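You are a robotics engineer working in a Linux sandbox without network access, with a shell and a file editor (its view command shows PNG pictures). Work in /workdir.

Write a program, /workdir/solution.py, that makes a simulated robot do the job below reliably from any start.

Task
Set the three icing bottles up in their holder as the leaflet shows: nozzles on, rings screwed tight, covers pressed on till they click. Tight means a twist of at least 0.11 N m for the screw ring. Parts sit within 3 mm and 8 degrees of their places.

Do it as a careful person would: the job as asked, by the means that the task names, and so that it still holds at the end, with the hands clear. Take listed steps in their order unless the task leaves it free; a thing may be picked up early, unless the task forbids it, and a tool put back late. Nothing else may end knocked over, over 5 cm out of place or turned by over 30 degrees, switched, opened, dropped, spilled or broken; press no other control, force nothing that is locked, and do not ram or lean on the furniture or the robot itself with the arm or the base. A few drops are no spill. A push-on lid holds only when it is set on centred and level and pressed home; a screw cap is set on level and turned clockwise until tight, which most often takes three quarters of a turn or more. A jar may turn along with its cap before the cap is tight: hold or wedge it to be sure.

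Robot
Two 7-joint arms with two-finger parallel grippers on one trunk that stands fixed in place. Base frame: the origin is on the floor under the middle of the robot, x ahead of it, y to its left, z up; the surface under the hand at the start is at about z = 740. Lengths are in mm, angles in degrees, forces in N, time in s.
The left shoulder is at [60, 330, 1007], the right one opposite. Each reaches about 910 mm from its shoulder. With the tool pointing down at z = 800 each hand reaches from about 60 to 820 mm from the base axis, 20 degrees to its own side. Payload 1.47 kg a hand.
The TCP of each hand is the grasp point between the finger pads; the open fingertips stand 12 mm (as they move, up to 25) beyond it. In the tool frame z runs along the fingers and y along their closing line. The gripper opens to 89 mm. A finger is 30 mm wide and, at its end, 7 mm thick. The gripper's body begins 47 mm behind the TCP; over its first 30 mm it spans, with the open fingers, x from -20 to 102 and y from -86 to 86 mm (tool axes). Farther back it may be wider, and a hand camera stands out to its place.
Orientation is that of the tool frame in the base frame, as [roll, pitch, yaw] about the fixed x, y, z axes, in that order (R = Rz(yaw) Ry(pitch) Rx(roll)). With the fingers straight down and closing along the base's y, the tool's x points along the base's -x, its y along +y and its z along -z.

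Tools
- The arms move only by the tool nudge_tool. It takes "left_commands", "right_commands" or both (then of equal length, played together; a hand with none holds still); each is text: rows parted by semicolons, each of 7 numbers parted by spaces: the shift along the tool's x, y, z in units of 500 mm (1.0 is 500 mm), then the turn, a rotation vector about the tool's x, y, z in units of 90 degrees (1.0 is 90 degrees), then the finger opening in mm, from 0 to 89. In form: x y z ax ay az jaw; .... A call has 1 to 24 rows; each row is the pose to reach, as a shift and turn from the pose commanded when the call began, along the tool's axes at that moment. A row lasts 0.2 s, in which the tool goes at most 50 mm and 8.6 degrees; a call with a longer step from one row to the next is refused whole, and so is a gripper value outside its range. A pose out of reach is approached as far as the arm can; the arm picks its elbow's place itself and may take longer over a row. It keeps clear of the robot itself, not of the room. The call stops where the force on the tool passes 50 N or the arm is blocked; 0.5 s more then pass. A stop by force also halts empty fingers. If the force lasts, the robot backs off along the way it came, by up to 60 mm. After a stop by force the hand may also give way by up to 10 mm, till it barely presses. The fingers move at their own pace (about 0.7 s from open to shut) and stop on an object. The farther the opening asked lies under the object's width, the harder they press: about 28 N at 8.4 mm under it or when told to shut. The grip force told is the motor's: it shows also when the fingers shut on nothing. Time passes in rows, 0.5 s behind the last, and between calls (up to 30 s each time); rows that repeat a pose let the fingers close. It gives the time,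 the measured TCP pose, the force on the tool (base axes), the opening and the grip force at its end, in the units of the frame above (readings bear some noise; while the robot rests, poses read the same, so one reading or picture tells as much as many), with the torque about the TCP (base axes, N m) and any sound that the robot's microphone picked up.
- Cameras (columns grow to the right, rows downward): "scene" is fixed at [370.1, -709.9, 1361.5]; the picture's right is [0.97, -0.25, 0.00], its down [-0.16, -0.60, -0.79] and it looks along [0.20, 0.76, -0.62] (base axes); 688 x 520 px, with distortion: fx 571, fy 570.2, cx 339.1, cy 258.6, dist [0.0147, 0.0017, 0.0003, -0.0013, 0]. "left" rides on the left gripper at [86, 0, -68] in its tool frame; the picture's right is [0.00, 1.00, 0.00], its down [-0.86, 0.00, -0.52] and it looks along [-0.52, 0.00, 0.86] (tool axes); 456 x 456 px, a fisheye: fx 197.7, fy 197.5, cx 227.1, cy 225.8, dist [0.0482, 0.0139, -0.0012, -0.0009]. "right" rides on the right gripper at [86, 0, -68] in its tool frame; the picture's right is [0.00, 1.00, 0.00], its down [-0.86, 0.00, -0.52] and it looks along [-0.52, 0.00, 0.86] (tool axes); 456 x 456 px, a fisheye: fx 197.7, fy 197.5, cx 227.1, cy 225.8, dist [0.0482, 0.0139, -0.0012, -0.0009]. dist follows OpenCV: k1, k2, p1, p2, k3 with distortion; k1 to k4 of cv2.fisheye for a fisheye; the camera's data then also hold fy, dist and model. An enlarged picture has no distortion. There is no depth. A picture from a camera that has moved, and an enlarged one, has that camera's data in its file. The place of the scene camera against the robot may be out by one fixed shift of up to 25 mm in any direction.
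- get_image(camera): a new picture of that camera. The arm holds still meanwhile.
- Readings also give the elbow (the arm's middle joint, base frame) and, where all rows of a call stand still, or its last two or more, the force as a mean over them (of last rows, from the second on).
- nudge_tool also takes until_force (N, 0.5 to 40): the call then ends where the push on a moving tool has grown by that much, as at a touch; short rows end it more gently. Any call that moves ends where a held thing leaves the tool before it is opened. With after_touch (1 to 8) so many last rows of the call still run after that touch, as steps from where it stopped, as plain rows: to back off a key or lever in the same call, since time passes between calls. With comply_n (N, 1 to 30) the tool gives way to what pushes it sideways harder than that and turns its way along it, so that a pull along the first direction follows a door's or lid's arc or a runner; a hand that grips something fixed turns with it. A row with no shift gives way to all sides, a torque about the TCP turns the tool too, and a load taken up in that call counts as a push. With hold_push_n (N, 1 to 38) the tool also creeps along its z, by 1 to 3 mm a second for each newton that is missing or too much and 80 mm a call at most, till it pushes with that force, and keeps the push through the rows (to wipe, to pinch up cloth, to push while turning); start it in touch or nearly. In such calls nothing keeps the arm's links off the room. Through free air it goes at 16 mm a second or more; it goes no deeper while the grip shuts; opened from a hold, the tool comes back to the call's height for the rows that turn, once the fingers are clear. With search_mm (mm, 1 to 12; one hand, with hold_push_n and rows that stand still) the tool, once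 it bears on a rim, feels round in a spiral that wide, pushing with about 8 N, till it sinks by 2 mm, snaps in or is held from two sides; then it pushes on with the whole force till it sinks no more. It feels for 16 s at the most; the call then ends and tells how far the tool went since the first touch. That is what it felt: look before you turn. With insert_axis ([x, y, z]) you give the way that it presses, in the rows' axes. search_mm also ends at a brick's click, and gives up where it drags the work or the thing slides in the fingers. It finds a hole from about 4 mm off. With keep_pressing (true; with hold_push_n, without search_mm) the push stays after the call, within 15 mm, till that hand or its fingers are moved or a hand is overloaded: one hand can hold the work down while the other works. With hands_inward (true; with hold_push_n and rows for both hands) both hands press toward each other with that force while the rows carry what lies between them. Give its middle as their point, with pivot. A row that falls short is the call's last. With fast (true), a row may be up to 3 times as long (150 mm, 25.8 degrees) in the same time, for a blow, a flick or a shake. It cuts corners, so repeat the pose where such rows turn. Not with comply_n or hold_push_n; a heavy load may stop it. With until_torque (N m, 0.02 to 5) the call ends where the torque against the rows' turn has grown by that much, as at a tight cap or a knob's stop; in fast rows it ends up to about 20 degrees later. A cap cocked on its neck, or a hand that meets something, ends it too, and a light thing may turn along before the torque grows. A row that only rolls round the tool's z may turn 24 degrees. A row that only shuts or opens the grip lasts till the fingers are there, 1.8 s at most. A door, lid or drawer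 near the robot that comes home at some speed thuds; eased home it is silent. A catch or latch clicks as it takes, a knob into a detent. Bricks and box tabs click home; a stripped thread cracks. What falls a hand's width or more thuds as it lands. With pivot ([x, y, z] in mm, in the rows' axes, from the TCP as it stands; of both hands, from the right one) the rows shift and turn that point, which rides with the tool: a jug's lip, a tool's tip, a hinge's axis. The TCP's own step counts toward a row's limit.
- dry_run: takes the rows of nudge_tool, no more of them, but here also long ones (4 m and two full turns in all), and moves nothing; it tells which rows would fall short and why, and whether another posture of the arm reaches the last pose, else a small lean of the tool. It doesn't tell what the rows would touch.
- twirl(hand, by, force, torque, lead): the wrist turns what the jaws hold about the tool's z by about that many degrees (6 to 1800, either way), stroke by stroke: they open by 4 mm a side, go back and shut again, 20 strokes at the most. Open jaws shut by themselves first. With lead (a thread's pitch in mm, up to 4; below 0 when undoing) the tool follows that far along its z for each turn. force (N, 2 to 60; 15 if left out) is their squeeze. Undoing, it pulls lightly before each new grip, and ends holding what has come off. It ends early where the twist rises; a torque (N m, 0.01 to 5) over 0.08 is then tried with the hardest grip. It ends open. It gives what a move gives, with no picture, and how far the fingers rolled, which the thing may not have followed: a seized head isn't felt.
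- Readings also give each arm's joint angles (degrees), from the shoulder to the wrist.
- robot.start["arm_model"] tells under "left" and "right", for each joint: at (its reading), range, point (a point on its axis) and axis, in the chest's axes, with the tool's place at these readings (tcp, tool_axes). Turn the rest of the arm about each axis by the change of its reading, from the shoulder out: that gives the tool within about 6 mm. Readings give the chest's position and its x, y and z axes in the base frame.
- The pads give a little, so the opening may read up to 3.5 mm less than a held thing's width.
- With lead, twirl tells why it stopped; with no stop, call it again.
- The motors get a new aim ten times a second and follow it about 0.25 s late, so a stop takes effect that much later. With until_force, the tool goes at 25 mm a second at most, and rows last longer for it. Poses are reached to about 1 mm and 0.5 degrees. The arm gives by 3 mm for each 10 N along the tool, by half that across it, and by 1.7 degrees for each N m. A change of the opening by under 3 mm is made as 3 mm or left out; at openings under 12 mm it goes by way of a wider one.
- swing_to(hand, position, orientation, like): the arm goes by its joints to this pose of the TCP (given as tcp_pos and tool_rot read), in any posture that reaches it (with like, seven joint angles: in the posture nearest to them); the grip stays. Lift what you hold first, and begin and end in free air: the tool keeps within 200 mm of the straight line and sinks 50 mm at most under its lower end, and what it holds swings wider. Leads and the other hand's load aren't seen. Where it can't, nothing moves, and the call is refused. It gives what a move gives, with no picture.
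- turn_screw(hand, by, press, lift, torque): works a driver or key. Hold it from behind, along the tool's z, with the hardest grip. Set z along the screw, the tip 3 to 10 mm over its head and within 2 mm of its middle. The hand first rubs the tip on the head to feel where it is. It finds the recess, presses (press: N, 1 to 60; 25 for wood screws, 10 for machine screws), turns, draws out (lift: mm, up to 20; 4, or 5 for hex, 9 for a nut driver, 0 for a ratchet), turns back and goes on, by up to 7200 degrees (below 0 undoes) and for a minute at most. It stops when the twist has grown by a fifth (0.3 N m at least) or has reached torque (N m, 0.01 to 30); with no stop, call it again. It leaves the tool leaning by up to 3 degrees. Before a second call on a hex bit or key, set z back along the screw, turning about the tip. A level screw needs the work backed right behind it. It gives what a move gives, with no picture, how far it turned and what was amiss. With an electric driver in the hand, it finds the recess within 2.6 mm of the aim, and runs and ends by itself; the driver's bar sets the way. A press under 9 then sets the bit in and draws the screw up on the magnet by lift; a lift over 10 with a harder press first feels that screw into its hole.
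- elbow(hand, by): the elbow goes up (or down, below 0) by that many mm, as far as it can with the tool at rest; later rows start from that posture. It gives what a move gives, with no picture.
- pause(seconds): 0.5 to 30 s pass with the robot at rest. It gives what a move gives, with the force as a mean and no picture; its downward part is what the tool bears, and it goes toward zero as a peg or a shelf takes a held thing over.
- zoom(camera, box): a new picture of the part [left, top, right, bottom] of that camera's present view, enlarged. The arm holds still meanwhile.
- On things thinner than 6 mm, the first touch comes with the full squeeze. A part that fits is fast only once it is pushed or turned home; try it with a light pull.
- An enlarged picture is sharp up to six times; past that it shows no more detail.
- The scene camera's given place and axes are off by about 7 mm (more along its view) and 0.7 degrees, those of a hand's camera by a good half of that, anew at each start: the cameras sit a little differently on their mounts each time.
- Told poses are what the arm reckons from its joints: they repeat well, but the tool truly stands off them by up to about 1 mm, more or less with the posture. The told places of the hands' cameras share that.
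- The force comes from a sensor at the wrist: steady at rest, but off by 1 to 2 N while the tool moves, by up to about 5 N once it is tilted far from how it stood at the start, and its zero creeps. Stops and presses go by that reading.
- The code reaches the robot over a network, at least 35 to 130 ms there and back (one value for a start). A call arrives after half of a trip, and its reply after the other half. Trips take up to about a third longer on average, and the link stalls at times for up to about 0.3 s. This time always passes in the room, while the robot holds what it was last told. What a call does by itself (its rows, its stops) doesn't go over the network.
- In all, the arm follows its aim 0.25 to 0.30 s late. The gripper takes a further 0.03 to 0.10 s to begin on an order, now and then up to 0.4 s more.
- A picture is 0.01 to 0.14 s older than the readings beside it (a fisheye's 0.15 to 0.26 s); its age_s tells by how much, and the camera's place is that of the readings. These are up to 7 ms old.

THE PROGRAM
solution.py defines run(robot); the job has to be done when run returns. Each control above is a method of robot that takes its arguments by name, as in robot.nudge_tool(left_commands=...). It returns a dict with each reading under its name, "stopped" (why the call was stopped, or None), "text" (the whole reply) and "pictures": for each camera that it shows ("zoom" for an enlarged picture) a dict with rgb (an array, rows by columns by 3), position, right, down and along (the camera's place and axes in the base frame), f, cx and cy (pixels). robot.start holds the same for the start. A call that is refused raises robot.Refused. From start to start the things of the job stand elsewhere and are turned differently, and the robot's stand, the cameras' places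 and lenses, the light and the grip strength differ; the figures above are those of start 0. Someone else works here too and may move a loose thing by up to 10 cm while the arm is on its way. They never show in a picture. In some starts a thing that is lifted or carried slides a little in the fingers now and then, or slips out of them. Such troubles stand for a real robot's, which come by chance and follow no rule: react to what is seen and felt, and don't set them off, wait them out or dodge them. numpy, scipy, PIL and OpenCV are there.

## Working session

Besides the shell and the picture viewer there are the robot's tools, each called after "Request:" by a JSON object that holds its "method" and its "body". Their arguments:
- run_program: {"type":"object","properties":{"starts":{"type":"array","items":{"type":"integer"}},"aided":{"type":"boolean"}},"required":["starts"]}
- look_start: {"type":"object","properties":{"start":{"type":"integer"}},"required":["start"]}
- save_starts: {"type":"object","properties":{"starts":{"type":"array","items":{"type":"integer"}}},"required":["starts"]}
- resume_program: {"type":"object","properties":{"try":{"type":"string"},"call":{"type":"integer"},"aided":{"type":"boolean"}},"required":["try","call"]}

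Start 0 reads:
time: 0.0
left_tcp_pos: [440.7, 141.9, 1046.7]
left_tool_rot: [-180.0, 0.0, -179.9]
left_ft_force: [0.0, 0.0, 0.0]
left_wrist_torque: [0.0, 0.0, 0.0]
left_grip_width: 88.7
left_finger_force: 0.1
left_joint angles: [41.6, -10.9, -13.9, 115.2, -2.7, 75.5, -151.3]
left_elbow: [64.2, 342.9, 1304.2]
right_tcp_pos: [405.7, -221.7, 1037.5]
right_tool_rot: [180.0, 0.0, -180.0]
right_ft_force: [0.0, 0.0, 0.0]
right_wrist_torque: [0.0, 0.0, 0.0]
right_grip_width: 88.7
right_finger_force: 0.1
right_joint angles: [78.0, -36.6, -46.3, 126.2, -25.9, 81.9, -138.1]
right_elbow: [66.9, -480.0, 1264.2]
chest position: [0.2, -0.1, 1007.0]
chest axes: [[1.0, 0.0004, 0.0], [-0.0004, 1.0, 0.0], [0.0, 0.0, 1.0]]
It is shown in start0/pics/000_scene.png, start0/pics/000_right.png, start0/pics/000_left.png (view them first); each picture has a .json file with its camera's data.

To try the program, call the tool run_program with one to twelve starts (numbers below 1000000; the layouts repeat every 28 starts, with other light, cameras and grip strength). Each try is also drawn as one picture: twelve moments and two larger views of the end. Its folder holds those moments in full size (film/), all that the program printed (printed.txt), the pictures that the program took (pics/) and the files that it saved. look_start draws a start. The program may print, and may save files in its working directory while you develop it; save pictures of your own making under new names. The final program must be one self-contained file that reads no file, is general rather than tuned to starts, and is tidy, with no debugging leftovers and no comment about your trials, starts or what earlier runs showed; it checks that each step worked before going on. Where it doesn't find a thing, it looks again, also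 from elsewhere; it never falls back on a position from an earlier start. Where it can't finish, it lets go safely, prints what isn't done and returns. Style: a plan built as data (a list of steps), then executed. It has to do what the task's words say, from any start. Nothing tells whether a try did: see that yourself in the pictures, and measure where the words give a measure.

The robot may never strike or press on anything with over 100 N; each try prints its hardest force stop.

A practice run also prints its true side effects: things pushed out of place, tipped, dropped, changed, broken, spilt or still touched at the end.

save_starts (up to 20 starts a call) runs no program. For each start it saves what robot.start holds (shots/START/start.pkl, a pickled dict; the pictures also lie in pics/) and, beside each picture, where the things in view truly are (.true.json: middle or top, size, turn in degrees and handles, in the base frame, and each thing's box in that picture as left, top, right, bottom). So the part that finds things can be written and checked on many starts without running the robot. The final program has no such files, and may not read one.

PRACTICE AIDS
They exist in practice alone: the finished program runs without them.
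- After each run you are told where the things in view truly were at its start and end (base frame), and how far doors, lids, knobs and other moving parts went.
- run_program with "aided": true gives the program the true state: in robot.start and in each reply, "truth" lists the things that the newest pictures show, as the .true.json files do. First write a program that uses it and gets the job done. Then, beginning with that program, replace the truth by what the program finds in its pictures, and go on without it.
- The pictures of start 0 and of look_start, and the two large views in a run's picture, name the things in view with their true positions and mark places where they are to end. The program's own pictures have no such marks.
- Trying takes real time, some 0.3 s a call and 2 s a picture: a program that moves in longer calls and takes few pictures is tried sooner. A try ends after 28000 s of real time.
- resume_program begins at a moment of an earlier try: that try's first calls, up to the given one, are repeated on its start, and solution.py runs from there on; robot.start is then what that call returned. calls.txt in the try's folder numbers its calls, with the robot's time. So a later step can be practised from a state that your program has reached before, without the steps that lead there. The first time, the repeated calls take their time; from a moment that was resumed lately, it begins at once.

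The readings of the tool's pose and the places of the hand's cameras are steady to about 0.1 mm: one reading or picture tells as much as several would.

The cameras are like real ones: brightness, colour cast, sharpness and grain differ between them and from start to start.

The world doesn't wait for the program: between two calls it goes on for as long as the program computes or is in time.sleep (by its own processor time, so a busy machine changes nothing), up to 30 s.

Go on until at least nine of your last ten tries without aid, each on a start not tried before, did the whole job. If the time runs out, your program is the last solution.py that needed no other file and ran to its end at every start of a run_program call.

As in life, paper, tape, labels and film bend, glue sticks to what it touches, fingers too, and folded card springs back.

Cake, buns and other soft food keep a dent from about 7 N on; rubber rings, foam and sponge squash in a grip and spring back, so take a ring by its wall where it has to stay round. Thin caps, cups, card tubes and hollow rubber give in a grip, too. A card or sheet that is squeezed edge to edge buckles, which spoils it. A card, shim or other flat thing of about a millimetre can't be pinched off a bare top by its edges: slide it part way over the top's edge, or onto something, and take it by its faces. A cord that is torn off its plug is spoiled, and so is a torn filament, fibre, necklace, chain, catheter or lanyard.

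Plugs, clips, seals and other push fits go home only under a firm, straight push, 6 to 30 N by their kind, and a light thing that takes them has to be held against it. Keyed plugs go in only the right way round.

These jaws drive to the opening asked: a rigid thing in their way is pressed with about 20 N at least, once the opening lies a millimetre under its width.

```bash
cd /workdir; ls -laR . | head -50; cat start0/pics/*.json; nproc; free -g; python3 -c "import cv2, scipy, numpy; print(cv2.__version__, scipy.__version__, numpy.__version__)"; pip list 2>/dev/null
```

```text
.:
total 16
drwxr-xr-x  4 agent agent 4096 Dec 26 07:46 .
drwxr-xr-x 22 root  root  4096 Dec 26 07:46 ..
drwxr-xr-x  2 agent agent 4096 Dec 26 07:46 pics
drwxr-xr-x  3 agent agent 4096 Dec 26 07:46 start0

./pics:
total 8
drwxr-xr-x 2 agent agent 4096 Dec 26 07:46 .
drwxr-xr-x 4 agent agent 4096 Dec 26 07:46 ..

./start0:
total 12
drwxr-xr-x 3 agent agent 4096 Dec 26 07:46 .
drwxr-xr-x 4 agent agent 4096 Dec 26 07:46 ..
drwxr-xr-x 2 agent agent 4096 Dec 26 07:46 pics

./start0/pics:
total 1172
drwxr-xr-x 2 agent agent   4096 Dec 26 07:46 .
drwxr-xr-x 3 agent agent   4096 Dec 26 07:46 ..
-rw-r--r-- 1 agent agent    270 Jan  1  1970 000_left.json
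-rw-r--r-- 1 agent agent 314956 Jan  1  1970 000_left.png
-rw-r--r-- 1 agent agent    270 Jan  1  1970 000_right.json
-rw-r--r-- 1 agent agent 291239 Jan  1  1970 000_right.png
-rw-r--r-- 1 agent agent    275 Jan  1  1970 000_scene.json
-rw-r--r-- 1 agent agent 566620 Jan  1  1970 000_scene.png
{"position": [354.7, 142.6, 1114.5], "right": [-0.0024, 1.0, 0.0008], "down": [0.8559, 0.0017, 0.5172], "along": [0.5172, 0.0019, -0.8559], "f": 197.7, "cx": 227.1, "cy": 225.8, "fy": 197.5, "dist": [0.0482, 0.0139, -0.0012, -0.0009], "model": "fisheye", "age_s": 0.241}{"position": [318.4, -221.4, 1105.6], "right": [-0.002, 1.0, 0.0002], "down": [0.8561, 0.0016, 0.5169], "along": [0.5169, 0.0013, -0.8561], "f": 197.7, "cx": 227.1, "cy": 225.8, "fy": 197.5, "dist": [0.0482, 0.0139, -0.0012, -0.0009], "model": "fisheye", "age_s": 0.237}{"position": [370.1, -709.9, 1361.5], "right": [0.9679, -0.2512, 0.0], "down": [-0.1552, -0.5981, -0.7863], "along": [0.1975, 0.7611, -0.6179], "f": 571.0, "cx": 339.1, "cy": 258.6, "fy": 570.2, "dist": [0.0147, 0.0017, 0.0003, -0.0013, 0], "model": "radial", "age_s": 0.075}2
               total        used        free      shared  buff/cache   available
Mem:               3           0           3           0           0           3
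Swap:              0           0           0
4.12.0 1.16.1 2.3.5
```

View /workdir/start0/pics/000_scene.png

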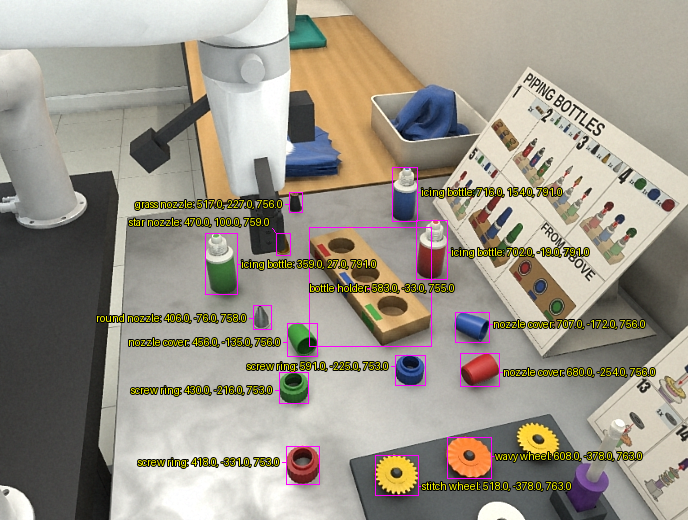

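View /workdir/start0/pics/000_right.png

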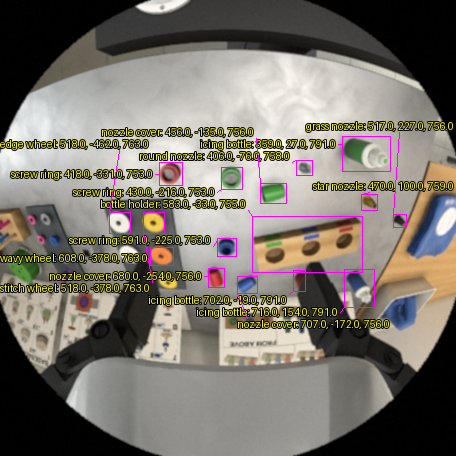

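View /workdir/start0/pics/000_left.png

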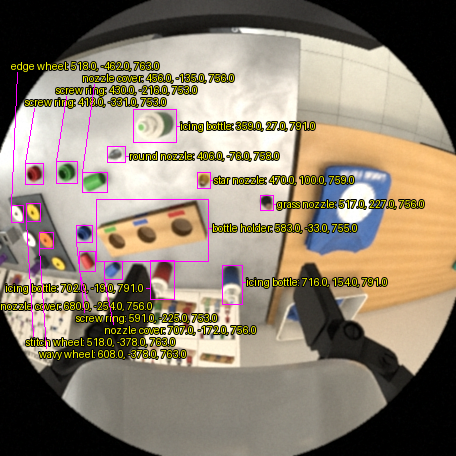

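Request:
{"method": "save_starts", "body": {"starts": [0,1,2,3,4,5,6,7,8,9,10,11,12,13]}}

```text
shots/0: start.pkl, pics/000_scene.true.json, pics/000_right.true.json, pics/000_left.true.json
shots/1: start.pkl, pics/000_scene.true.json, pics/000_right.true.json, pics/000_left.true.json
shots/2: start.pkl, pics/000_scene.true.json, pics/000_right.true.json, pics/000_left.true.json
shots/3: start.pkl, pics/000_scene.true.json, pics/000_right.true.json, pics/000_left.true.json
shots/4: start.pkl, pics/000_scene.true.json, pics/000_right.true.json, pics/000_left.true.json
shots/5: start.pkl, pics/000_scene.true.json, pics/000_right.true.json, pics/000_left.true.json
shots/6: start.pkl, pics/000_scene.true.json, pics/000_right.true.json, pics/000_left.true.json
shots/7: start.pkl, pics/000_scene.true.json, pics/000_right.true.json, pics/000_left.true.json
shots/8: start.pkl, pics/000_scene.true.json, pics/000_right.true.json, pics/000_left.true.json
shots/9: start.pkl, pics/000_scene.true.json, pics/000_right.true.json, pics/000_left.true.json
shots/10: start.pkl, pics/000_scene.true.json, pics/000_right.true.json, pics/000_left.true.json
shots/11: start.pkl, pics/000_scene.true.json, pics/000_right.true.json, pics/000_left.true.json
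shots/12: start.pkl, pics/000_scene.true.json, pics/000_right.true.json, pics/000_left.true.json
shots/13: start.pkl, pics/000_scene.true.json, pics/000_right.true.json, pics/000_left.true.json
```

```bash
cd /workdir; ls -R shots | head -30; cat shots/0/pics/*scene*.true.json
```

```text
shots:
0
1
10
11
12
13
2
3
4
5
6
7
8
9

shots/0:
pics
start.pkl

shots/0/pics:
000_left.json
000_left.png
000_left.true.json
000_right.json
000_right.png
000_right.true.json
000_scene.json
000_scene.png
000_scene.true.json
{"time_s": 0.0, "things": [{"name": "bottle holder", "centre": [583.0, -33.0, 755.0], "size": [255.0, 85.0, 30.0], "yaw": -77.0, "tilt": 0, "foot_top_z": [740.0, 770.0], "box": [309, 227, 431, 346]}, {"name": "icing bottle", "centre": [702.0, -19.0, 791.0], "size": [44.0, 44.0, 102.0], "yaw": 134.0, "tilt": 0, "foot_top_z": [740.0, 842.0], "box": [416, 220, 447, 279]}, {"name": "round nozzle", "centre": [406.0, -76.0, 758.0], "size": [26.0, 26.0, 36.0], "yaw": -54.0, "tilt": 0, "foot_top_z": [740.0, 776.0], "box": [253, 305, 271, 329]}, {"name": "icing bottle", "centre": [716.0, 154.0, 791.0], "size": [44.0, 44.0, 102.0], "yaw": 59.0, "tilt": 0, "foot_top_z": [740.0, 842.0], "box": [392, 167, 417, 221]}, {"name": "star nozzle", "centre": [470.0, 100.0, 759.0], "size": [26.0, 26.0, 38.0], "yaw": -79.0, "tilt": 0, "foot_top_z": [740.0, 778.0], "box": [276, 233, 290, 255]}, {"name": "icing bottle", "centre": [359.0, 27.0, 791.0], "size": [44.0, 44.0, 102.0], "yaw": 150.0, "tilt": 0, "foot_top_z": [740.0, 842.0], "box": [205, 233, 237, 294]}, {"name": "grass nozzle", "centre": [517.0, 227.0, 756.0], "size": [26.0, 26.0, 33.0], "yaw": 128.0, "tilt": 0, "foot_top_z": [740.0, 773.0], "box": [289, 192, 302, 212]}, {"name": "screw ring", "centre": [418.0, -331.0, 753.0], "size":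 [38.0, 38.0, 25.0], "yaw": -176.0, "tilt": 0, "foot_top_z": [740.0, 765.0], "box": [286, 446, 319, 484]}, {"name": "nozzle cover", "centre": [680.0, -254.0, 756.0], "size": [34.0, 34.0, 42.0], "yaw": -167.0, "tilt": 96, "foot_top_z": [737.0, 775.0], "box": [460, 353, 499, 386]}, {"name": "screw ring", "centre": [591.0, -225.0, 753.0], "size": [38.0, 38.0, 25.0], "yaw": 128.0, "tilt": 0, "foot_top_z": [740.0, 765.0], "box": [395, 355, 425, 385]}, {"name": "nozzle cover", "centre": [707.0, -172.0, 756.0], "size": [34.0, 34.0, 42.0], "yaw": 127.0, "tilt": 96, "foot_top_z": [737.0, 775.0], "box": [455, 312, 489, 342]}, {"name": "screw ring", "centre": [430.0, -216.0, 753.0], "size": [38.0, 38.0, 25.0], "yaw": 11.0, "tilt": 0, "foot_top_z": [740.0, 765.0], "box": [279, 372, 308, 403]}, {"name": "nozzle cover", "centre": [456.0, -135.0, 756.0], "size": [34.0, 34.0, 42.0], "yaw": 103.0, "tilt": 96, "foot_top_z": [737.0, 775.0], "box": [287, 323, 317, 356]}, {"name": "stitch wheel", "centre": [518.0, -378.0, 763.0], "size": [49.0, 49.0, 6.0], "yaw": -90.0, "tilt": 0, "foot_top_z": [760.0, 766.0], "box": [375, 455, 418, 495]}, {"name": "wavy wheel", "centre": [608.0, -378.0, 763.0], "size": [52.0, 52.0, 6.0], "yaw": -90.0, "tilt": 0, "foot_top_z": [760.0, 766.0], "box": [447, 437, 491, 478]}, {"name": "edge wheel", "centre": [518.0, -462.0, 763.0], "size": [52.0, 52.0, 6.0], "yaw": -90.0, "tilt": 0, "foot_top_z": [760.0, 766.0]}]}
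```

Request:
{"method": "save_starts", "body": {"starts": [14,15,16,17,18,19,20,21,22,23,24,25,26,27]}}

```text
shots/14: start.pkl, pics/000_scene.true.json, pics/000_right.true.json, pics/000_left.true.json
shots/15: start.pkl, pics/000_scene.true.json, pics/000_right.true.json, pics/000_left.true.json
shots/16: start.pkl, pics/000_scene.true.json, pics/000_right.true.json, pics/000_left.true.json
shots/17: start.pkl, pics/000_scene.true.json, pics/000_right.true.json, pics/000_left.true.json
shots/18: start.pkl, pics/000_scene.true.json, pics/000_right.true.json, pics/000_left.true.json
shots/19: start.pkl, pics/000_scene.true.json, pics/000_right.true.json, pics/000_left.true.json
shots/20: start.pkl, pics/000_scene.true.json, pics/000_right.true.json, pics/000_left.true.json
shots/21: start.pkl, pics/000_scene.true.json, pics/000_right.true.json, pics/000_left.true.json
shots/22: start.pkl, pics/000_scene.true.json, pics/000_right.true.json, pics/000_left.true.json
shots/23: start.pkl, pics/000_scene.true.json, pics/000_right.true.json, pics/000_left.true.json
shots/24: start.pkl, pics/000_scene.true.json, pics/000_right.true.json, pics/000_left.true.json
shots/25: start.pkl, pics/000_scene.true.json, pics/000_right.true.json, pics/000_left.true.json
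shots/26: start.pkl, pics/000_scene.true.json, pics/000_right.true.json, pics/000_left.true.json
shots/27: start.pkl, pics/000_scene.true.json, pics/000_right.true.json, pics/000_left.true.json
```

```bash
cd /workdir; python3 -c "
import pickle
d=pickle.load(open('shots/0/start.pkl','rb'))
for k,v in d.items():
    if k=='pictures':
        for c,p in v.items(): print(c,{a:(b if a!='rgb' else b.shape) for a,b in p.items()})
    else: print(k,v)
"
python3 -c "
from PIL import Image
W=Image.new('RGB',(688*3,520*2))
for i in range(6):
    W.paste(Image.open(f'shots/{i}/pics/000_scene.png'),(688*(i%3),520*(i//3)))
W.save('/tmp/m.png')
"
```

```text
stopped None
text time: 0.0
left_tcp_pos: [440.7, 141.9, 1046.7]
left_tool_rot: [-180.0, 0.0, -179.9]
left_ft_force: [0.0, 0.0, 0.0]
left_wrist_torque: [0.0, 0.0, 0.0]
left_grip_width: 88.7
left_finger_force: 0.1
left_joint angles: [41.6, -10.9, -13.9, 115.2, -2.7, 75.5, -151.3]
left_elbow: [64.2, 342.9, 1304.2]
right_tcp_pos: [405.7, -221.7, 1037.5]
right_tool_rot: [180.0, 0.0, -180.0]
right_ft_force: [0.0, 0.0, 0.0]
right_wrist_torque: [0.0, 0.0, 0.0]
right_grip_width: 88.7
right_finger_force: 0.1
right_joint angles: [78.0, -36.6, -46.3, 126.2, -25.9, 81.9, -138.1]
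right_elbow: [66.9, -480.0, 1264.2]
chest position: [0.2, -0.1, 1007.0]
chest axes: [[1.0, 0.0004, 0.0], [-0.0004, 1.0, 0.0], [0.0, 0.0, 1.0]]
time 0.0
left_tcp_pos [440.7, 141.9, 1046.7]
left_tool_rot [-180.0, 0.0, -179.9]
left_ft_force [0.0, 0.0, 0.0]
left_wrist_torque [0.0, 0.0, 0.0]
left_grip_width 88.7
left_finger_force 0.1
left_joint angles [41.6, -10.9, -13.9, 115.2, -2.7, 75.5, -151.3]
left_elbow [64.2, 342.9, 1304.2]
right_tcp_pos [405.7, -221.7, 1037.5]
right_tool_rot [180.0, 0.0, -180.0]
right_ft_force [0.0, 0.0, 0.0]
right_wrist_torque [0.0, 0.0, 0.0]
right_grip_width 88.7
right_finger_force 0.1
right_joint angles [78.0, -36.6, -46.3, 126.2, -25.9, 81.9, -138.1]
right_elbow [66.9, -480.0, 1264.2]
chest position [0.2, -0.1, 1007.0]
chest axes [[1.0, 0.0004, 0.0], [-0.0004, 1.0, 0.0], [0.0, 0.0, 1.0]]
scene {'position': array([ 370.1, -709.9, 1361.5]), 'right': array([ 0.9679, -0.2512,  0.    ]), 'down': array([-0.1552, -0.5981, -0.7863]), 'along': array([ 0.1975,  0.7611, -0.6179]), 'f': 571.0, 'cx': 339.1, 'cy': 258.6, 'fy': 570.2, 'dist': array([ 0.0147,  0.0017,  0.0003, -0.0013,  0.    ]), 'model': 'radial', 'age_s': 0.075, 'rgb': (520, 688, 3)}
right {'position': array([ 318.4, -221.4, 1105.6]), 'right': array([-2.e-03,  1.e+00,  2.e-04]), 'down': array([0.8561, 0.0016, 0.5169]), 'along': array([ 0.5169,  0.0013, -0.8561]), 'f': 197.7, 'cx': 227.1, 'cy': 225.8, 'fy': 197.5, 'dist': array([ 0.0482,  0.0139, -0.0012, -0.0009]), 'model': 'fisheye', 'age_s': 0.237, 'rgb': (456, 456, 3)}
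left {'position': array([ 354.7,  142.6, 1114.5]), 'right': array([-2.4e-03,  1.0e+00,  8.0e-04]), 'down': array([0.8559, 0.0017, 0.5172]), 'along': array([ 0.5172,  0.0019, -0.8559]), 'f': 197.7, 'cx': 227.1, 'cy': 225.8, 'fy': 197.5, 'dist': array([ 0.0482,  0.0139, -0.0012, -0.0009]), 'model': 'fisheye', 'age_s': 0.241, 'rgb': (456, 456, 3)}
arm_model {'left': {'at': [41.56, -10.95, -13.86, 115.18, -2.69, 75.47, -151.34], 'range': [[-175.0, 175.0], [-116.0, 118.0], [-175.0, 175.0], [-3.0, 181.0], [-175.0, 175.0], [-95.0, 178.0], [-175.0, 175.0]], 'point': [[60.0, 330.0, 0.0], [60.0, 330.0, 0.0], [18.4, 366.9, 287.7], [64.1, 343.1, 297.3], [374.0, 178.2, 286.4], [374.0, 178.2, 286.4], [440.7, 141.8, 189.4]], 'axis': [[0.0, 0.0, -1.0], [0.6634, 0.7483, 0.0], [0.1421, -0.126, -0.9818], [0.4681, 0.8825, -0.0455], [-0.8498, 0.4637, 0.2509], [0.479, 0.8778, 0.0], [0.0001, 0.0, 1.0]], 'slides': [False, False, False, False, False, False, False], 'tcp': [440.7, 141.8, 39.6], 'tool_axes': [[-1.0, -0.0008, 0.0001], [-0.0008, 1.0, 0.0], [-0.0001, 0.0, -1.0]]}, 'right': {'at': [78.01, -36.63, -46.3, 126.22, -25.85, 81.91, -138.11], 'range': [[-175.0, 175.0], [-116.0, 118.0], [-175.0, 175.0], [-3.0, 181.0], [-175.0, 175.0], [-95.0, 178.0], [-175.0, 175.0]], 'point': [[60.0, -330.0, 0.0], [60.0, -330.0, 0.0], [23.7, -501.0, 235.1], [66.8, -480.4, 256.8], [349.1, -272.5, 277.3], [349.1, -272.5, 277.3], [405.6, -221.8, 180.3]], 'axis': [[0.0, 0.0, 1.0], [-0.9782, 0.2078, 0.0], [-0.124, -0.5837, 0.8025], [-0.5553, 0.711, 0.4314], [0.7367, 0.6612, -0.1416], [-0.668, 0.7442, -0.0003], [-0.0005, -0.0009, -1.0]], 'slides': [False, False, False, False, False, False, False], 'tcp': [405.5, -221.9, 30.5], 'tool_axes': [[-1.0, -0.0003, 0.0005], [-0.0003, 1.0, -0.0009], [-0.0005, -0.0009, -1.0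]]}}
```

View /tmp/m.png

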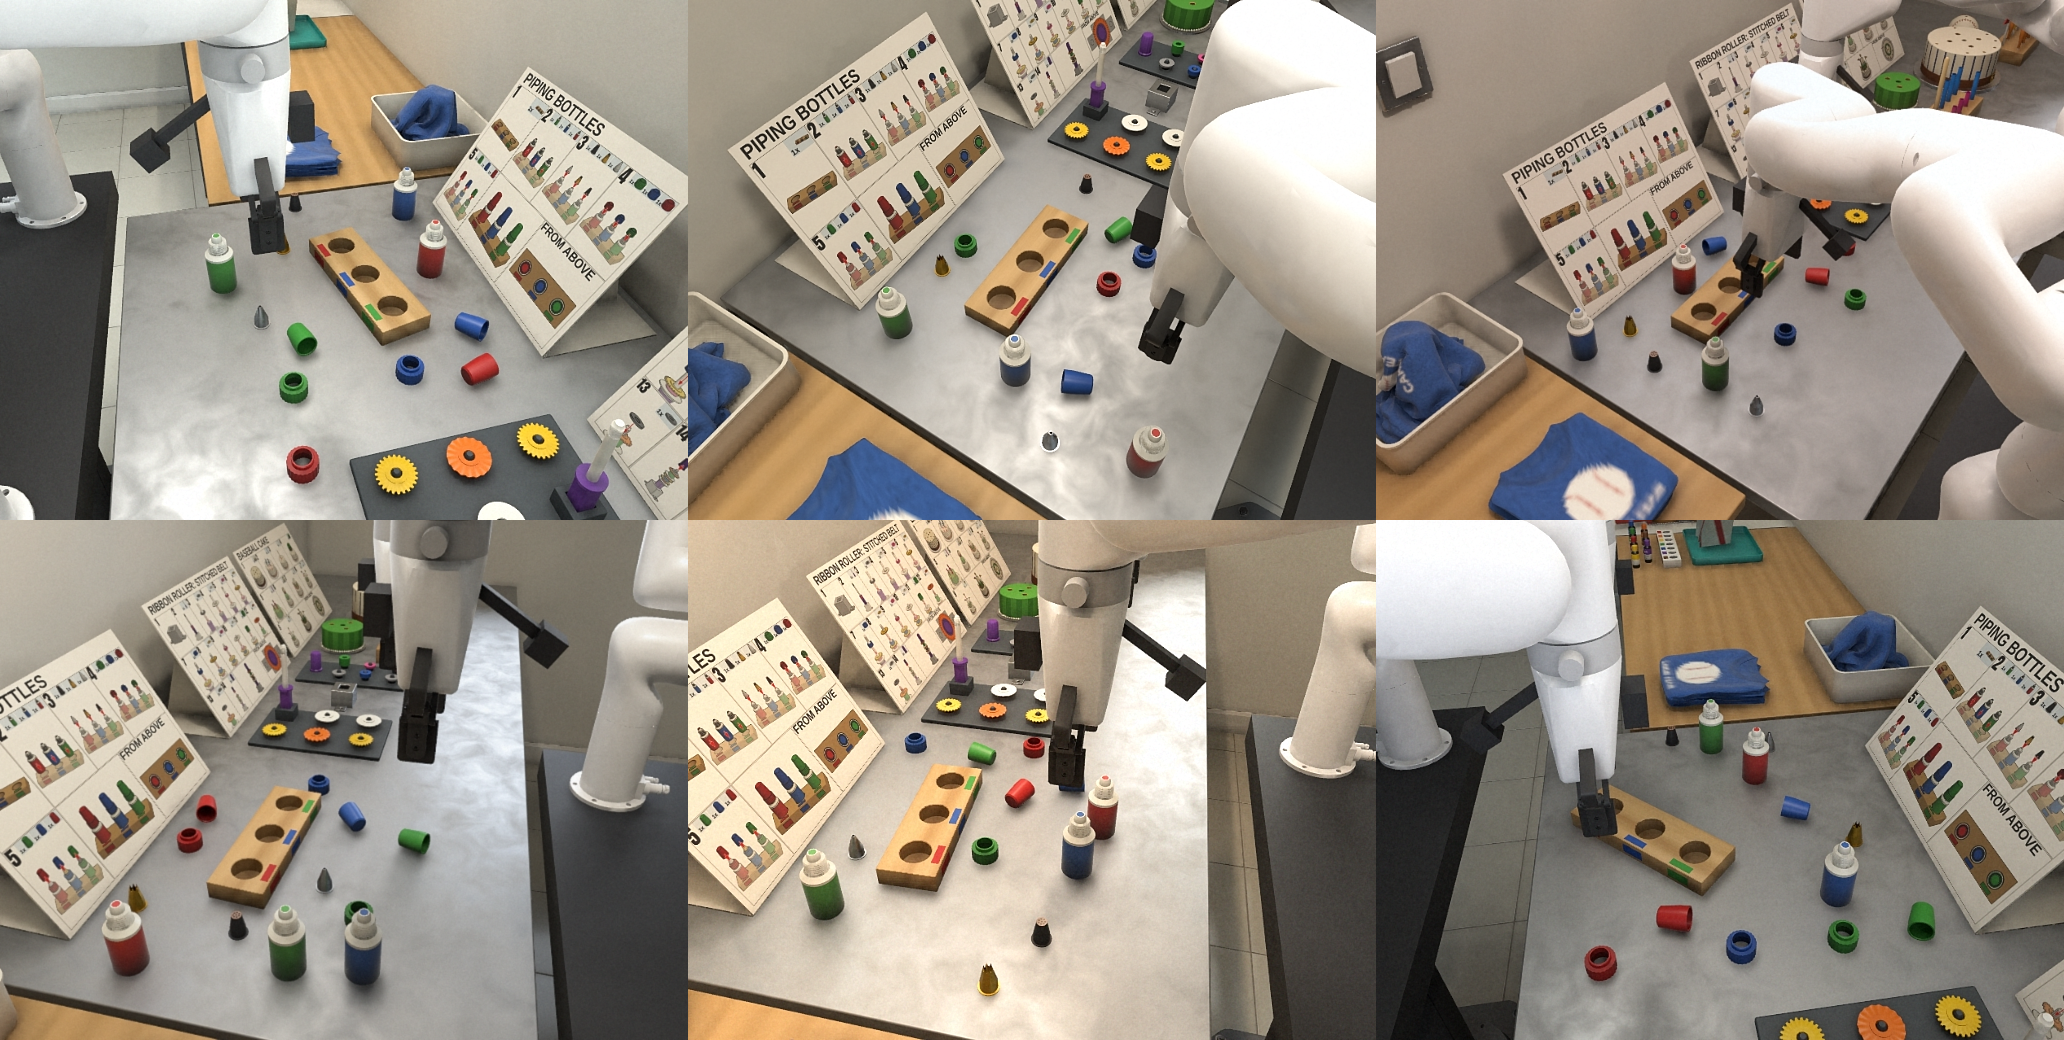

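```bash
cd /workdir; cat > solution.py <<'E'
from PIL import Image
def run(robot):
    boxes={'leaf':[30,0,330,310],'a':[40,110,180,215],'b':[130,60,270,165],'c':[90,190,230,295],'d':[180,110,320,215],'e':[170,20,310,125],
     'f':[170,220,310,345],'g':[300,325,440,465],'h':[370,160,510,300],'i':[270,190,410,340]}
    for k,b in boxes.items():
        r=robot.zoom(camera='scene',box=b)
        p=r['pictures']['zoom']
        print(k,{a:(v if a!='rgb' else v.shape) for a,v in p.items()})
        Image.fromarray(p['rgb']).save(f'z_{k}.png')
    print(r['text'])
E
python3 - <<'E'
import json,glob,pickle
for s in range(28):
    d=pickle.load(open(f'/workdir/shots/{s}/start.pkl','rb'))
    th={}
    for c in ['scene','left','right']:
        for t in json.load(open(f'/workdir/shots/{s}/pics/000_{c}.true.json'))['things']:
            th[(t['name'],tuple(t['centre']))]=t
    print(s,'L',d['left_tcp_pos'],'R',d['right_tcp_pos'],'cam',d['pictures']['scene']['position'], d['chest position'])
    print('   ',' '.join(f"{t['name'].replace('icing ','').replace('screw ','').replace('nozzle cover','cover').replace(' nozzle','').replace('bottle holder','HOLDER')}({t['centre'][0]:.0f},{t['centre'][1]:.0f},{t['centre'][2]:.0f}|{t['yaw']:.0f},{t['tilt']})" for k,t in sorted(th.items()) if 'wheel' not in t['name']))
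E
```

```text
0 L [440.7, 141.9, 1046.7] R [405.7, -221.7, 1037.5] cam [ 370.1 -709.9 1361.5] [0.2, -0.1, 1007.0]
    HOLDER(583,-33,755|-77,0) grass(517,227,756|128,0) bottle(359,27,791|150,0) bottle(702,-19,791|134,0) bottle(716,154,791|59,0) cover(456,-135,756|103,96) cover(680,-254,756|-167,96) cover(707,-172,756|127,96) round(406,-76,758|-54,0) ring(418,-331,753|-176,0) ring(430,-216,753|11,0) ring(591,-225,753|128,0) star(470,100,759|-79,0)
1 L [381.5, 89.1, 1064.6] R [430.6, -263.9, 1074.1] cam [ 339.2  400.7 1506.5] [0.1, -0.1, 1007.1]
    HOLDER(648,-85,755|-90,0) grass(661,-310,756|64,0) bottle(353,107,791|120,0) bottle(566,88,791|111,0) bottle(764,117,791|53,0) cover(466,-279,756|154,96) cover(479,60,756|-154,96) cover(558,-232,756|69,96) round(471,150,758|-74,0) ring(496,-210,753|84,0) ring(521,-125,753|-102,0) ring(768,-69,753|-102,0) star(775,-10,759|76,0)
2 L [426.4, 178.9, 1025.4] R [598.9, -246.5, 990.6] cam [  67.   815.  1636.2] [-0.1, 0.0, 1006.9]
    HOLDER(607,10,755|-89,0) grass(612,227,756|-58,0) bottle(510,193,791|-31,0) bottle(691,41,791|84,0) bottle(730,272,791|-16,0) cover(495,-120,756|19,96) cover(702,-209,756|158,96) cover(708,-82,756|-116,96) round(422,203,758|-37,0) ring(409,-111,753|-90,0) ring(468,42,753|149,0) ring(496,-239,753|-87,0) star(700,188,759|-66,0)
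3 L [358.5, 157.5, 1089.8] R [429.9, -170.5, 1034.3] cam [ 310.4  651.2 1341.1] [-0.0, -0.2, 1007.0]
    HOLDER(593,-41,755|-93,0) grass(578,135,756|172,0) bottle(407,160,791|35,0) bottle(496,176,791|-34,0) bottle(689,213,791|19,0) cover(376,-92,756|-19,96) cover(480,-129,756|129,96) cover(725,-100,756|-67,96) round(489,25,758|-41,0) ring(428,78,753|-179,0) ring(562,-217,753|-54,0) ring(718,-19,753|-26,0) star(732,121,759|113,0)
4 L [426.1, 179.9, 1040.5] R [419.3, -194.8, 1069.4] cam [ 366.3  687.1 1369.6] [0.0, -0.1, 1007.0]
    HOLDER(658,4,755|-88,0) grass(456,175,756|86,0) bottle(410,-47,791|-120,0) bottle(432,43,791|81,0) bottle(742,189,791|73,0) cover(471,-140,756|8,96) cover(549,-89,756|66,96) cover(637,-186,756|169,96) round(750,83,758|97,0) ring(556,-235,753|-127,0) ring(567,45,753|-142,0) ring(769,-201,753|19,0) star(502,256,759|63,0)
5 L [431.3, 168.0, 1000.2] R [430.4, -170.9, 1012.1] cam [ 470.9 -645.2 1402.6] [-0.0, -0.1, 1007.0]
    HOLDER(474,21,755|-44,0) grass(531,279,756|-83,0) bottle(601,250,791|160,0) bottle(663,151,791|102,0) bottle(723,-124,791|-59,0) cover(495,-139,756|161,96) cover(708,44,756|-24,96) cover(817,-192,756|62,96) round(705,231,758|75,0) ring(399,-189,753|47,0) ring(575,-193,753|-36,0) ring(709,-197,753|-95,0) star(784,-24,759|-24,0)
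6 L [419.2, 195.6, 1014.9] R [424.6, -183.8, 1054.7] cam [ 205.1   -5.  1634.5] [0.1, 0.1, 1006.9]
    HOLDER(590,-51,755|-92,0) folded blue t-shirt(538,421,771|-89,0) folded blue t-shirt(548,425,750|-91,0) grass(620,153,756|-89,0) bottle(454,137,791|-78,0) bottle(541,172,791|35,0) bottle(689,215,791|-40,0) cover(652,-251,756|126,96) cover(701,-28,756|-5,96) cover(718,-176,756|36,96) round(418,58,758|-87,0) ring(393,-205,753|-44,0) ring(417,-32,753|173,0) ring(488,-44,753|103,0) star(364,167,759|27,0)
7 L [439.9, 286.1, 1017.4] R [381.5, -87.4, 1083.8] cam [ 386.1 -581.5 1386.9] [-0.0, 0.1, 1007.1]
    HOLDER(519,165,755|8,0) folded blue t-shirt(588,470,771|-89,0) folded blue t-shirt(598,474,750|-91,0) grass(721,92,756|-150,0) bottle(339,213,791|-117,0) bottle(395,-25,791|-96,0) bottle(741,273,791|58,0) cover(420,-173,756|51,96) cover(505,-128,756|-39,96) cover(585,-8,756|30,96) round(573,268,758|-97,0) ring(474,39,753|-92,0) ring(646,-128,753|-78,0) ring(664,6,753|137,0) star(777,-92,759|127,0)
8 L [433.4, 162.6, 998.1] R [488.3, -233.8, 998.2] cam [ 360.5 -785.8 1356.8] [-0.0, -0.0, 1007.1]
    HOLDER(674,-96,755|-90,0) folded blue t-shirt(588,371,771|-89,0) grass(428,63,756|149,0) bottle(497,68,791|-135,0) bottle(612,116,791|73,0) bottle(689,149,791|67,0) cover(447,-46,756|56,96) cover(458,-336,756|90,96) cover(511,-176,756|-155,96) round(788,159,758|137,0) ring(425,-123,753|132,0) ring(533,-77,753|101,0) ring(772,-14,753|175,0) star(591,-14,759|152,0)
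9 L [438.1, 149.1, 990.1] R [418.9, -196.7, 1042.5] cam [ 446.4 -622.4 1511.2] [0.0, -0.0, 1007.0]
    HOLDER(482,51,755|160,0) folded blue t-shirt(588,371,771|-89,0) folded blue t-shirt(598,375,750|-91,0) grass(512,182,756|-4,0) bottle(665,120,791|-166,0) bottle(751,-26,791|-76,0) bottle(763,56,791|144,0) cover(599,-118,756|-28,96) cover(682,-128,756|-4,96) cover(699,-307,756|176,96) round(661,-214,758|-141,0) ring(444,-206,753|-56,0) ring(524,-316,753|109,0) ring(556,-199,753|101,0) star(660,41,759|134,0)
10 L [426.5, 179.2, 1065.5] R [407.4, -220.1, 1049.2] cam [ 287.6  972.4 1465.5] [0.1, 0.0, 1007.3]
    HOLDER(657,-23,755|96,0) grass(568,69,756|-73,0) bottle(516,171,791|160,0) bottle(648,247,791|7,0) bottle(703,174,791|175,0) cover(467,-186,756|90,96) cover(469,-62,756|-57,96) cover(778,-94,756|14,96) round(617,154,758|159,0) ring(541,-12,753|2,0) ring(653,-216,753|85,0) ring(755,47,753|-173,0) star(472,55,759|65,0)
11 L [466.3, 218.0, 1049.9] R [467.1, -163.6, 992.2] cam [ 267.2  622.9 1313.2] [0.1, -0.1, 1007.0]
    HOLDER(642,19,755|-84,0) grass(551,197,756|7,0) bottle(473,75,791|-112,0) bottle(674,202,791|-20,0) bottle(747,-33,791|-169,0) cover(425,-43,756|88,96) cover(498,-25,756|79,96) cover(531,-135,756|163,96) round(743,125,758|155,0) ring(547,129,753|-71,0) ring(724,-242,753|3,0) ring(765,-102,753|146,0) star(532,259,759|117,0)
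12 L [363.4, 146.4, 1090.7] R [428.0, -175.8, 1042.4] cam [ 248.4  517.3 1407.2] [-0.2, 0.2, 1007.0]
    HOLDER(638,-99,755|-9,0) grass(432,26,756|-8,0) bottle(489,15,791|-95,0) bottle(517,87,791|37,0) bottle(592,145,791|-159,0) cover(361,-204,756|43,96) cover(402,-337,756|170,96) cover(597,33,756|135,96) round(434,81,758|-74,0) ring(344,-18,753|-58,0) ring(595,-262,753|-25,0) ring(724,69,753|112,0) star(407,-37,759|97,0)
13 L [400.3, 231.8, 1092.0] R [437.6, -150.0, 1041.6] cam [ 200.3  680.2 1312.8] [0.1, 0.0, 1007.2]
    HOLDER(619,107,755|92,0) grass(579,-173,756|-78,0) bottle(381,204,791|133,0) bottle(462,141,791|-8,0) bottle(464,291,791|73,0) cover(524,48,756|-70,96) cover(699,-210,756|86,96) cover(721,22,756|78,96) round(693,168,758|87,0) ring(392,-79,753|54,0) ring(473,-233,753|164,0) ring(664,-127,753|-31,0) star(661,287,759|4,0)
14 L [426.2, 181.0, 1030.9] R [435.0, -158.5, 1041.9] cam [ 174.6  890.9 1586.6] [0.0, -0.1, 1007.0]
    HOLDER(651,50,755|-89,0) grass(539,-45,756|-176,0) bottle(543,252,791|144,0) bottle(681,236,791|-14,0) bottle(765,171,791|3,0) cover(401,-192,756|-82,96) cover(745,-40,756|51,96) cover(783,-146,756|47,96) round(452,68,758|147,0) ring(343,-50,753|64,0) ring(498,-136,753|74,0) ring(534,70,753|-148,0) star(439,-25,759|-163,0)
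15 L [343.5, 612.7, 1084.9] R [472.3, -137.8, 1016.3] cam [ 244.2  699.2 1686.9] [-0.0, -0.2, 1007.0]
    HOLDER(643,68,755|-95,0) grass(759,209,756|169,0) bottle(528,-3,791|-84,0) bottle(632,253,791|-4,0) bottle(775,324,791|-170,0) cover(437,-41,756|-74,96) cover(721,-182,756|121,96) cover(750,-87,756|-110,96) round(668,321,758|83,0) ring(387,-125,753|123,0) ring(564,293,753|120,0) ring(579,-127,753|50,0) star(728,9,759|22,0)
16 L [445.6, 125.8, 1051.3] R [410.4, -212.6, 1086.4] cam [ 227.3  841.9 1656.1] [-0.2, -0.1, 1007.1]
    HOLDER(673,-74,755|-93,0) folded blue t-shirt(588,371,771|-89,0) folded blue t-shirt(598,375,750|-91,0) grass(430,118,756|78,0) bottle(557,-8,791|131,0) bottle(655,117,791|73,0) bottle(740,158,791|173,0) cover(444,-162,756|-166,96) cover(500,-294,756|-148,96) cover(501,-95,756|-87,96) round(425,164,758|82,0) ring(357,-221,753|102,0) ring(505,-156,753|-178,0) ring(769,6,753|15,0) star(640,-238,759|-103,0)
17 L [413.3, 208.5, 1066.0] R [448.3, -115.6, 1044.4] cam [ 113.5  961.9 1517.3] [-0.0, 0.1, 1007.0]
    HOLDER(649,90,755|-93,0) grass(561,123,756|150,0) bottle(627,357,791|81,0) bottle(746,339,791|46,0) bottle(758,223,791|13,0) cover(513,-26,756|-53,96) cover(646,-136,756|-96,96) cover(729,-136,756|18,96) round(645,288,758|118,0) ring(547,66,753|-163,0) ring(744,57,753|74,0) ring(770,-26,753|12,0) star(446,247,759|-121,0)
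18 L [428.8, 174.2, 1007.2] R [485.3, -191.4, 992.2] cam [ 439.  -593.  1396.5] [0.0, 0.2, 1007.0]
    HOLDER(567,52,755|93,0) grass(677,169,756|51,0) bottle(458,186,791|30,0) bottle(670,-131,791|-115,0) bottle(720,46,791|-169,0) cover(476,-202,756|-160,96) cover(501,-285,756|-175,96) cover(575,-180,756|115,96) round(412,-184,758|180,0) ring(376,-89,753|85,0) ring(458,35,753|10,0) ring(716,-60,753|63,0) star(541,239,759|-167,0)
19 L [404.8, 223.4, 1073.9] R [384.4, -74.8, 1073.1] cam [ 224.4  762.2 1361. ] [-0.0, 0.1, 1007.0]
    HOLDER(413,113,755|93,0) grass(445,321,756|153,0) bottle(626,286,791|-94,0) bottle(643,100,791|107,0) bottle(754,378,791|-153,0) cover(460,-131,756|-140,96) cover(588,181,756|165,96) cover(751,5,756|92,96) round(668,168,758|25,0) ring(589,-125,753|19,0) ring(666,-135,753|-150,0) ring(723,72,753|139,0) star(742,150,759|-97,0)
20 L [444.4, 219.9, 1002.4] R [434.7, -158.2, 1068.0] cam [ 400.1 -620.4 1439.9] [0.0, 0.2, 1006.9]
    HOLDER(614,-47,755|-86,0) folded blue t-shirt(538,421,771|-89,0) folded blue t-shirt(548,425,750|-91,0) grass(408,99,756|125,0) bottle(440,217,791|-80,0) bottle(631,152,791|-79,0) bottle(736,139,791|70,0) cover(321,-126,756|101,96) cover(458,-95,756|-141,96) cover(477,59,756|18,96) round(558,205,758|143,0) ring(410,-23,753|-81,0) ring(475,-219,753|81,0) ring(735,53,753|94,0) star(518,-38,759|110,0)
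21 L [366.4, 282.2, 1081.6] R [494.7, -76.7, 1071.2] cam [ 141.7  982.3 1536.7] [0.0, -0.0, 1007.0]
    HOLDER(403,26,755|165,0) grass(666,330,756|-88,0) bottle(411,185,791|-33,0) bottle(569,248,791|-151,0) bottle(659,23,791|97,0) cover(586,71,756|118,96) cover(656,-113,756|157,96) cover(674,102,756|79,96) round(498,225,758|31,0) ring(426,-165,753|7,0) ring(526,-185,753|16,0) ring(586,-53,753|-161,0) star(661,164,759|15,0)
22 L [425.6, 182.4, 1059.5] R [426.7, -178.8, 1037.6] cam [ 360.4  -68.8 1736.1] [-0.1, -0.0, 1007.1]
    HOLDER(659,-17,755|-92,0) grass(450,190,756|82,0) bottle(525,262,791|-76,0) bottle(572,32,791|175,0) bottle(749,199,791|88,0) cover(510,-114,756|-88,96) cover(578,-207,756|77,96) cover(747,-243,756|-46,96) round(496,99,758|-139,0) ring(365,-112,753|-101,0) ring(436,4,753|-20,0) ring(774,45,753|-128,0) star(755,-41,759|-5,0)
23 L [410.4, 214.2, 1028.4] R [433.2, -163.5, 1016.1] cam [ 282.1  999.2 1510.6] [0.1, -0.0, 1006.9]
    HOLDER(598,65,755|-90,0) grass(481,2,756|154,0) bottle(415,57,791|123,0) bottle(534,275,791|149,0) bottle(691,141,791|-74,0) cover(369,-46,756|84,96) cover(480,-83,756|84,96) cover(698,-2,756|-6,96) round(636,275,758|170,0) ring(422,-155,753|-156,0) ring(609,-147,753|-153,0) ring(699,-67,753|-80,0) star(482,200,759|117,0)
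24 L [583.6, 267.7, 994.5] R [581.5, -326.0, 990.4] cam [ 202.8 -412.4 1532.5] [0.1, 0.3, 1007.0]
    HOLDER(595,-23,755|-88,0) grass(460,172,756|66,0) bottle(494,-32,791|-176,0) bottle(545,163,791|-106,0) bottle(698,94,791|62,0) cover(302,-124,756|1,96) cover(687,-128,756|95,96) cover(740,-101,756|88,96) roller spindle(698,-462,835|-90,0) round(374,190,758|-78,0) ring(371,-68,753|102,0) ring(571,-215,753|-170,0) ring(671,-217,753|-56,0) star(711,-23,759|128,0)
25 L [477.2, 227.5, 1000.7] R [359.9, -154.5, 1090.5] cam [ 297.6 -570.5 1473.6] [0.0, 0.0, 1006.9]
    HOLDER(588,9,755|-86,0) folded blue t-shirt(538,471,771|-89,0) folded blue t-shirt(548,475,750|-91,0) grass(385,31,756|-36,0) bottle(521,194,791|101,0) bottle(601,190,791|119,0) bottle(752,240,791|-15,0) cover(396,-153,756|-77,96) cover(483,-52,756|-73,96) cover(679,5,756|-100,96) round(532,-190,758|-176,0) ring(327,-232,753|103,0) ring(637,-227,753|16,0) ring(681,74,753|-119,0) star(486,52,759|113,0)
26 L [389.1, 250.1, 1087.7] R [449.9, -109.8, 1048.7] cam [ 233.9 -532.  1361.8] [0.0, 0.0, 1007.0]
    HOLDER(737,89,755|5,0) grass(557,335,756|-118,0) bottle(522,132,791|150,0) bottle(530,205,791|-171,0) bottle(616,306,791|87,0) cover(495,-160,756|99,96) cover(546,27,756|-33,96) cover(751,-158,756|96,96) round(812,286,758|129,0) ring(468,1,753|-155,0) ring(601,-77,753|-16,0) ring(757,205,753|19,0) star(619,217,759|-55,0)
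27 L [438.0, 149.6, 1061.7] R [432.6, -239.2, 1086.0] cam [ 175.   637.2 1334.4] [-0.0, 0.3, 1007.1]
    HOLDER(531,14,755|154,0) grass(740,74,756|-135,0) bottle(407,186,791|-138,0) bottle(576,171,791|112,0) bottle(724,243,791|116,0) cover(515,-242,756|-116,96) cover(631,-200,756|-6,96) cover(739,-185,756|-19,96) round(700,141,758|85,0) ring(535,-168,753|147,0) ring(702,-89,753|104,0) ring(772,-104,753|20,0) star(645,194,759|150,0)
```

Request:
{"method": "run_program", "body": {"starts": [1]}}

```text
start 1: the program ran to its end; ended at 3 s after 10 calls; force stops 0; side effects: none; picture: runs/003_start1/film.png
truly, at the start (base frame, mm): bottle holder middle [648.0, -85.0, 755.0], turned -90.0 degrees; icing bottle middle [353.0, 107.0, 791.0], turned 120.0 degrees; round nozzle middle [471.0, 150.0, 758.0], turned -74.0 degrees; icing bottle middle [566.0, 88.0, 791.0], turned 111.0 degrees; star nozzle middle [775.0, -10.0, 759.0], turned 76.0 degrees; icing bottle middle [764.0, 117.0, 791.0], turned 53.0 degrees; grass nozzle middle [661.0, -310.0, 756.0], turned 64.0 degrees; screw ring middle [521.0, -125.0, 753.0], turned -102.0 degrees; nozzle cover middle [466.0, -279.0, 756.0], turned 154.0 degrees; screw ring middle [496.0, -210.0, 753.0], turned 84.0 degrees; nozzle cover middle [479.0, 60.0, 756.0], turned -154.0 degrees; screw ring middle [768.0, -69.0, 753.0], turned -102.0 degrees; nozzle cover middle [558.0, -232.0, 756.0], turned 69.0 degrees; stitch wheel middle [568.0, -428.0, 763.0], turned -90.0 degrees; wavy wheel middle [658.0, -428.0, 763.0], turned -90.0 degrees; edge wheel middle [568.0, -512.0, 763.0], turned -90.0 degrees
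truly, at the end (base frame, mm): bottle holder middle [648.0, -85.0, 755.0], turned -90.0 degrees; icing bottle middle [353.0, 107.0, 791.0], turned 120.0 degrees; round nozzle middle [471.0, 150.0, 758.0], turned -74.0 degrees; icing bottle middle [566.0, 88.0, 791.0], turned 111.0 degrees; star nozzle middle [775.0, -10.0, 759.0], turned 76.0 degrees; icing bottle middle [764.0, 117.0, 791.0], turned 53.0 degrees; grass nozzle middle [661.0, -310.0, 756.0], turned 64.0 degrees; screw ring middle [521.0, -125.0, 753.0], turned -102.0 degrees; nozzle cover middle [466.0, -279.0, 756.0], turned 154.0 degrees; screw ring middle [496.0, -210.0, 753.0], turned 84.0 degrees; nozzle cover middle [479.0, 60.0, 756.0], turned -154.0 degrees; screw ring middle [768.0, -69.0, 753.0], turned -102.0 degrees; nozzle cover middle [558.0, -232.0, 756.0], turned 69.0 degrees; stitch wheel middle [568.0, -428.0, 763.0], turned -90.0 degrees; wavy wheel middle [658.0, -428.0, 763.0], turned -90.0 degrees; edge wheel middle [568.0, -512.0, 763.0], turned -90.0 degrees
along': array([ 0.3216, -0.5358, -0.7807]), 'f': 947.0, 'cx': 585.3, 'cy': 430.1, 'age_s': 0.106, 'rgb': (516, 688, 3)}
a {'position': array([ 339.2,  400.7, 1506.5]), 'right': array([-0.8574, -0.5146,  0.    ]), 'down': array([-0.4017,  0.6694, -0.6249]), 'along': array([ 0.3216, -0.5358, -0.7807]), 'f': 2793.3, 'cx': 1463.7, 'cy': 729.3, 'age_s': 0.1, 'rgb': (516, 688, 3)}
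b {'position': array([ 339.2,  400.7, 1506.5]), 'right': array([-0.8574, -0.5146,  0.    ]), 'down': array([-0.4017,  0.6694, -0.6249]), 'along': array([ 0.3216, -0.5358, -0.7807]), 'f': 2793.3, 'cx': 1024.6, 'cy': 975.1, 'age_s': 0.094, 'rgb': (516, 688, 3)}
c {'position': array([ 339.2,  400.7, 1506.5]), 'right': array([-0.8574, -0.5146,  0.    ]), 'down': array([-0.4017,  0.6694, -0.6249]), 'along': array([ 0.3216, -0.5358, -0.7807]), 'f': 2791.2, 'cx': 1219.9, 'cy': 337.0, 'age_s': 0.098, 'rgb': (516, 688, 3)}
d {'position': array([ 339.2,  400.7, 1506.5]), 'right': array([-0.8574, -0.5146,  0.    ]), 'down': array([-0.4017,  0.6694, -0.6249]), 'along': array([ 0.3216, -0.5358, -0.7807]), 'f': 2791.2, 'cx': 780.2, 'cy': 729.9, 'age_s': 0.101, 'rgb': (516, 688, 3)}
e {'position': array([ 339.2,  400.7, 1506.5]), 'right': array([-0.8574, -0.5146,  0.    ]), 'down': array([-0.4017,  0.6694, -0.6249]), 'along': array([ 0.3216, -0.5358, -0.7807]), 'f': 2797.7, 'cx': 829.5, 'cy': 1172.8, 'age_s': 0.095, 'rgb': (516, 688, 3)}
f {'position': array([ 339.2,  400.7, 1506.5]), 'right': array([-0.8574, -0.5146,  0.    ]), 'down': array([-0.4017,  0.6694, -0.6249]), 'along': array([ 0.3216, -0.5358, -0.7807]), 'f': 2344.8, 'cx': 751.5, 'cy': 159.2, 'age_s': 0.102, 'rgb': (516, 688, 3)}
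g {'position': array([ 339.2,  400.7, 1506.5]), 'right': array([-0.8574, -0.5146,  0.    ]), 'down': array([-0.4017,  0.6694, -0.6249]), 'along': array([ 0.3216, -0.5358, -0.7807]), 'f': 2099.1, 'cx': 229.8, 'cy': -245.5, 'age_s': 0.092, 'rgb': (516, 688, 3)}
h {'position': array([ 339.2,  400.7, 1506.5]), 'right': array([-0.8574, -0.5146,  0.    ]), 'down': array([-0.4017,  0.6694, -0.6249]), 'along': array([ 0.3216, -0.5358, -0.7807]), 'f': 2091.8, 'cx': -27.3, 'cy': 363.2, 'age_s': 0.106, 'rgb': (516, 688, 3)}
i {'position': array([ 339.2,  400.7, 1506.5]), 'right': array([-0.8574, -0.5146,  0.    ]), 'down': array([-0.4017,  0.6694, -0.6249]), 'along': array([ 0.3216, -0.5358, -0.7807]), 'f': 1952.4, 'cx': 340.7, 'cy': 236.0, 'age_s': 0.097, 'rgb': (516, 688, 3)}
3.43 times; it has an f, cx and cy of its own
```

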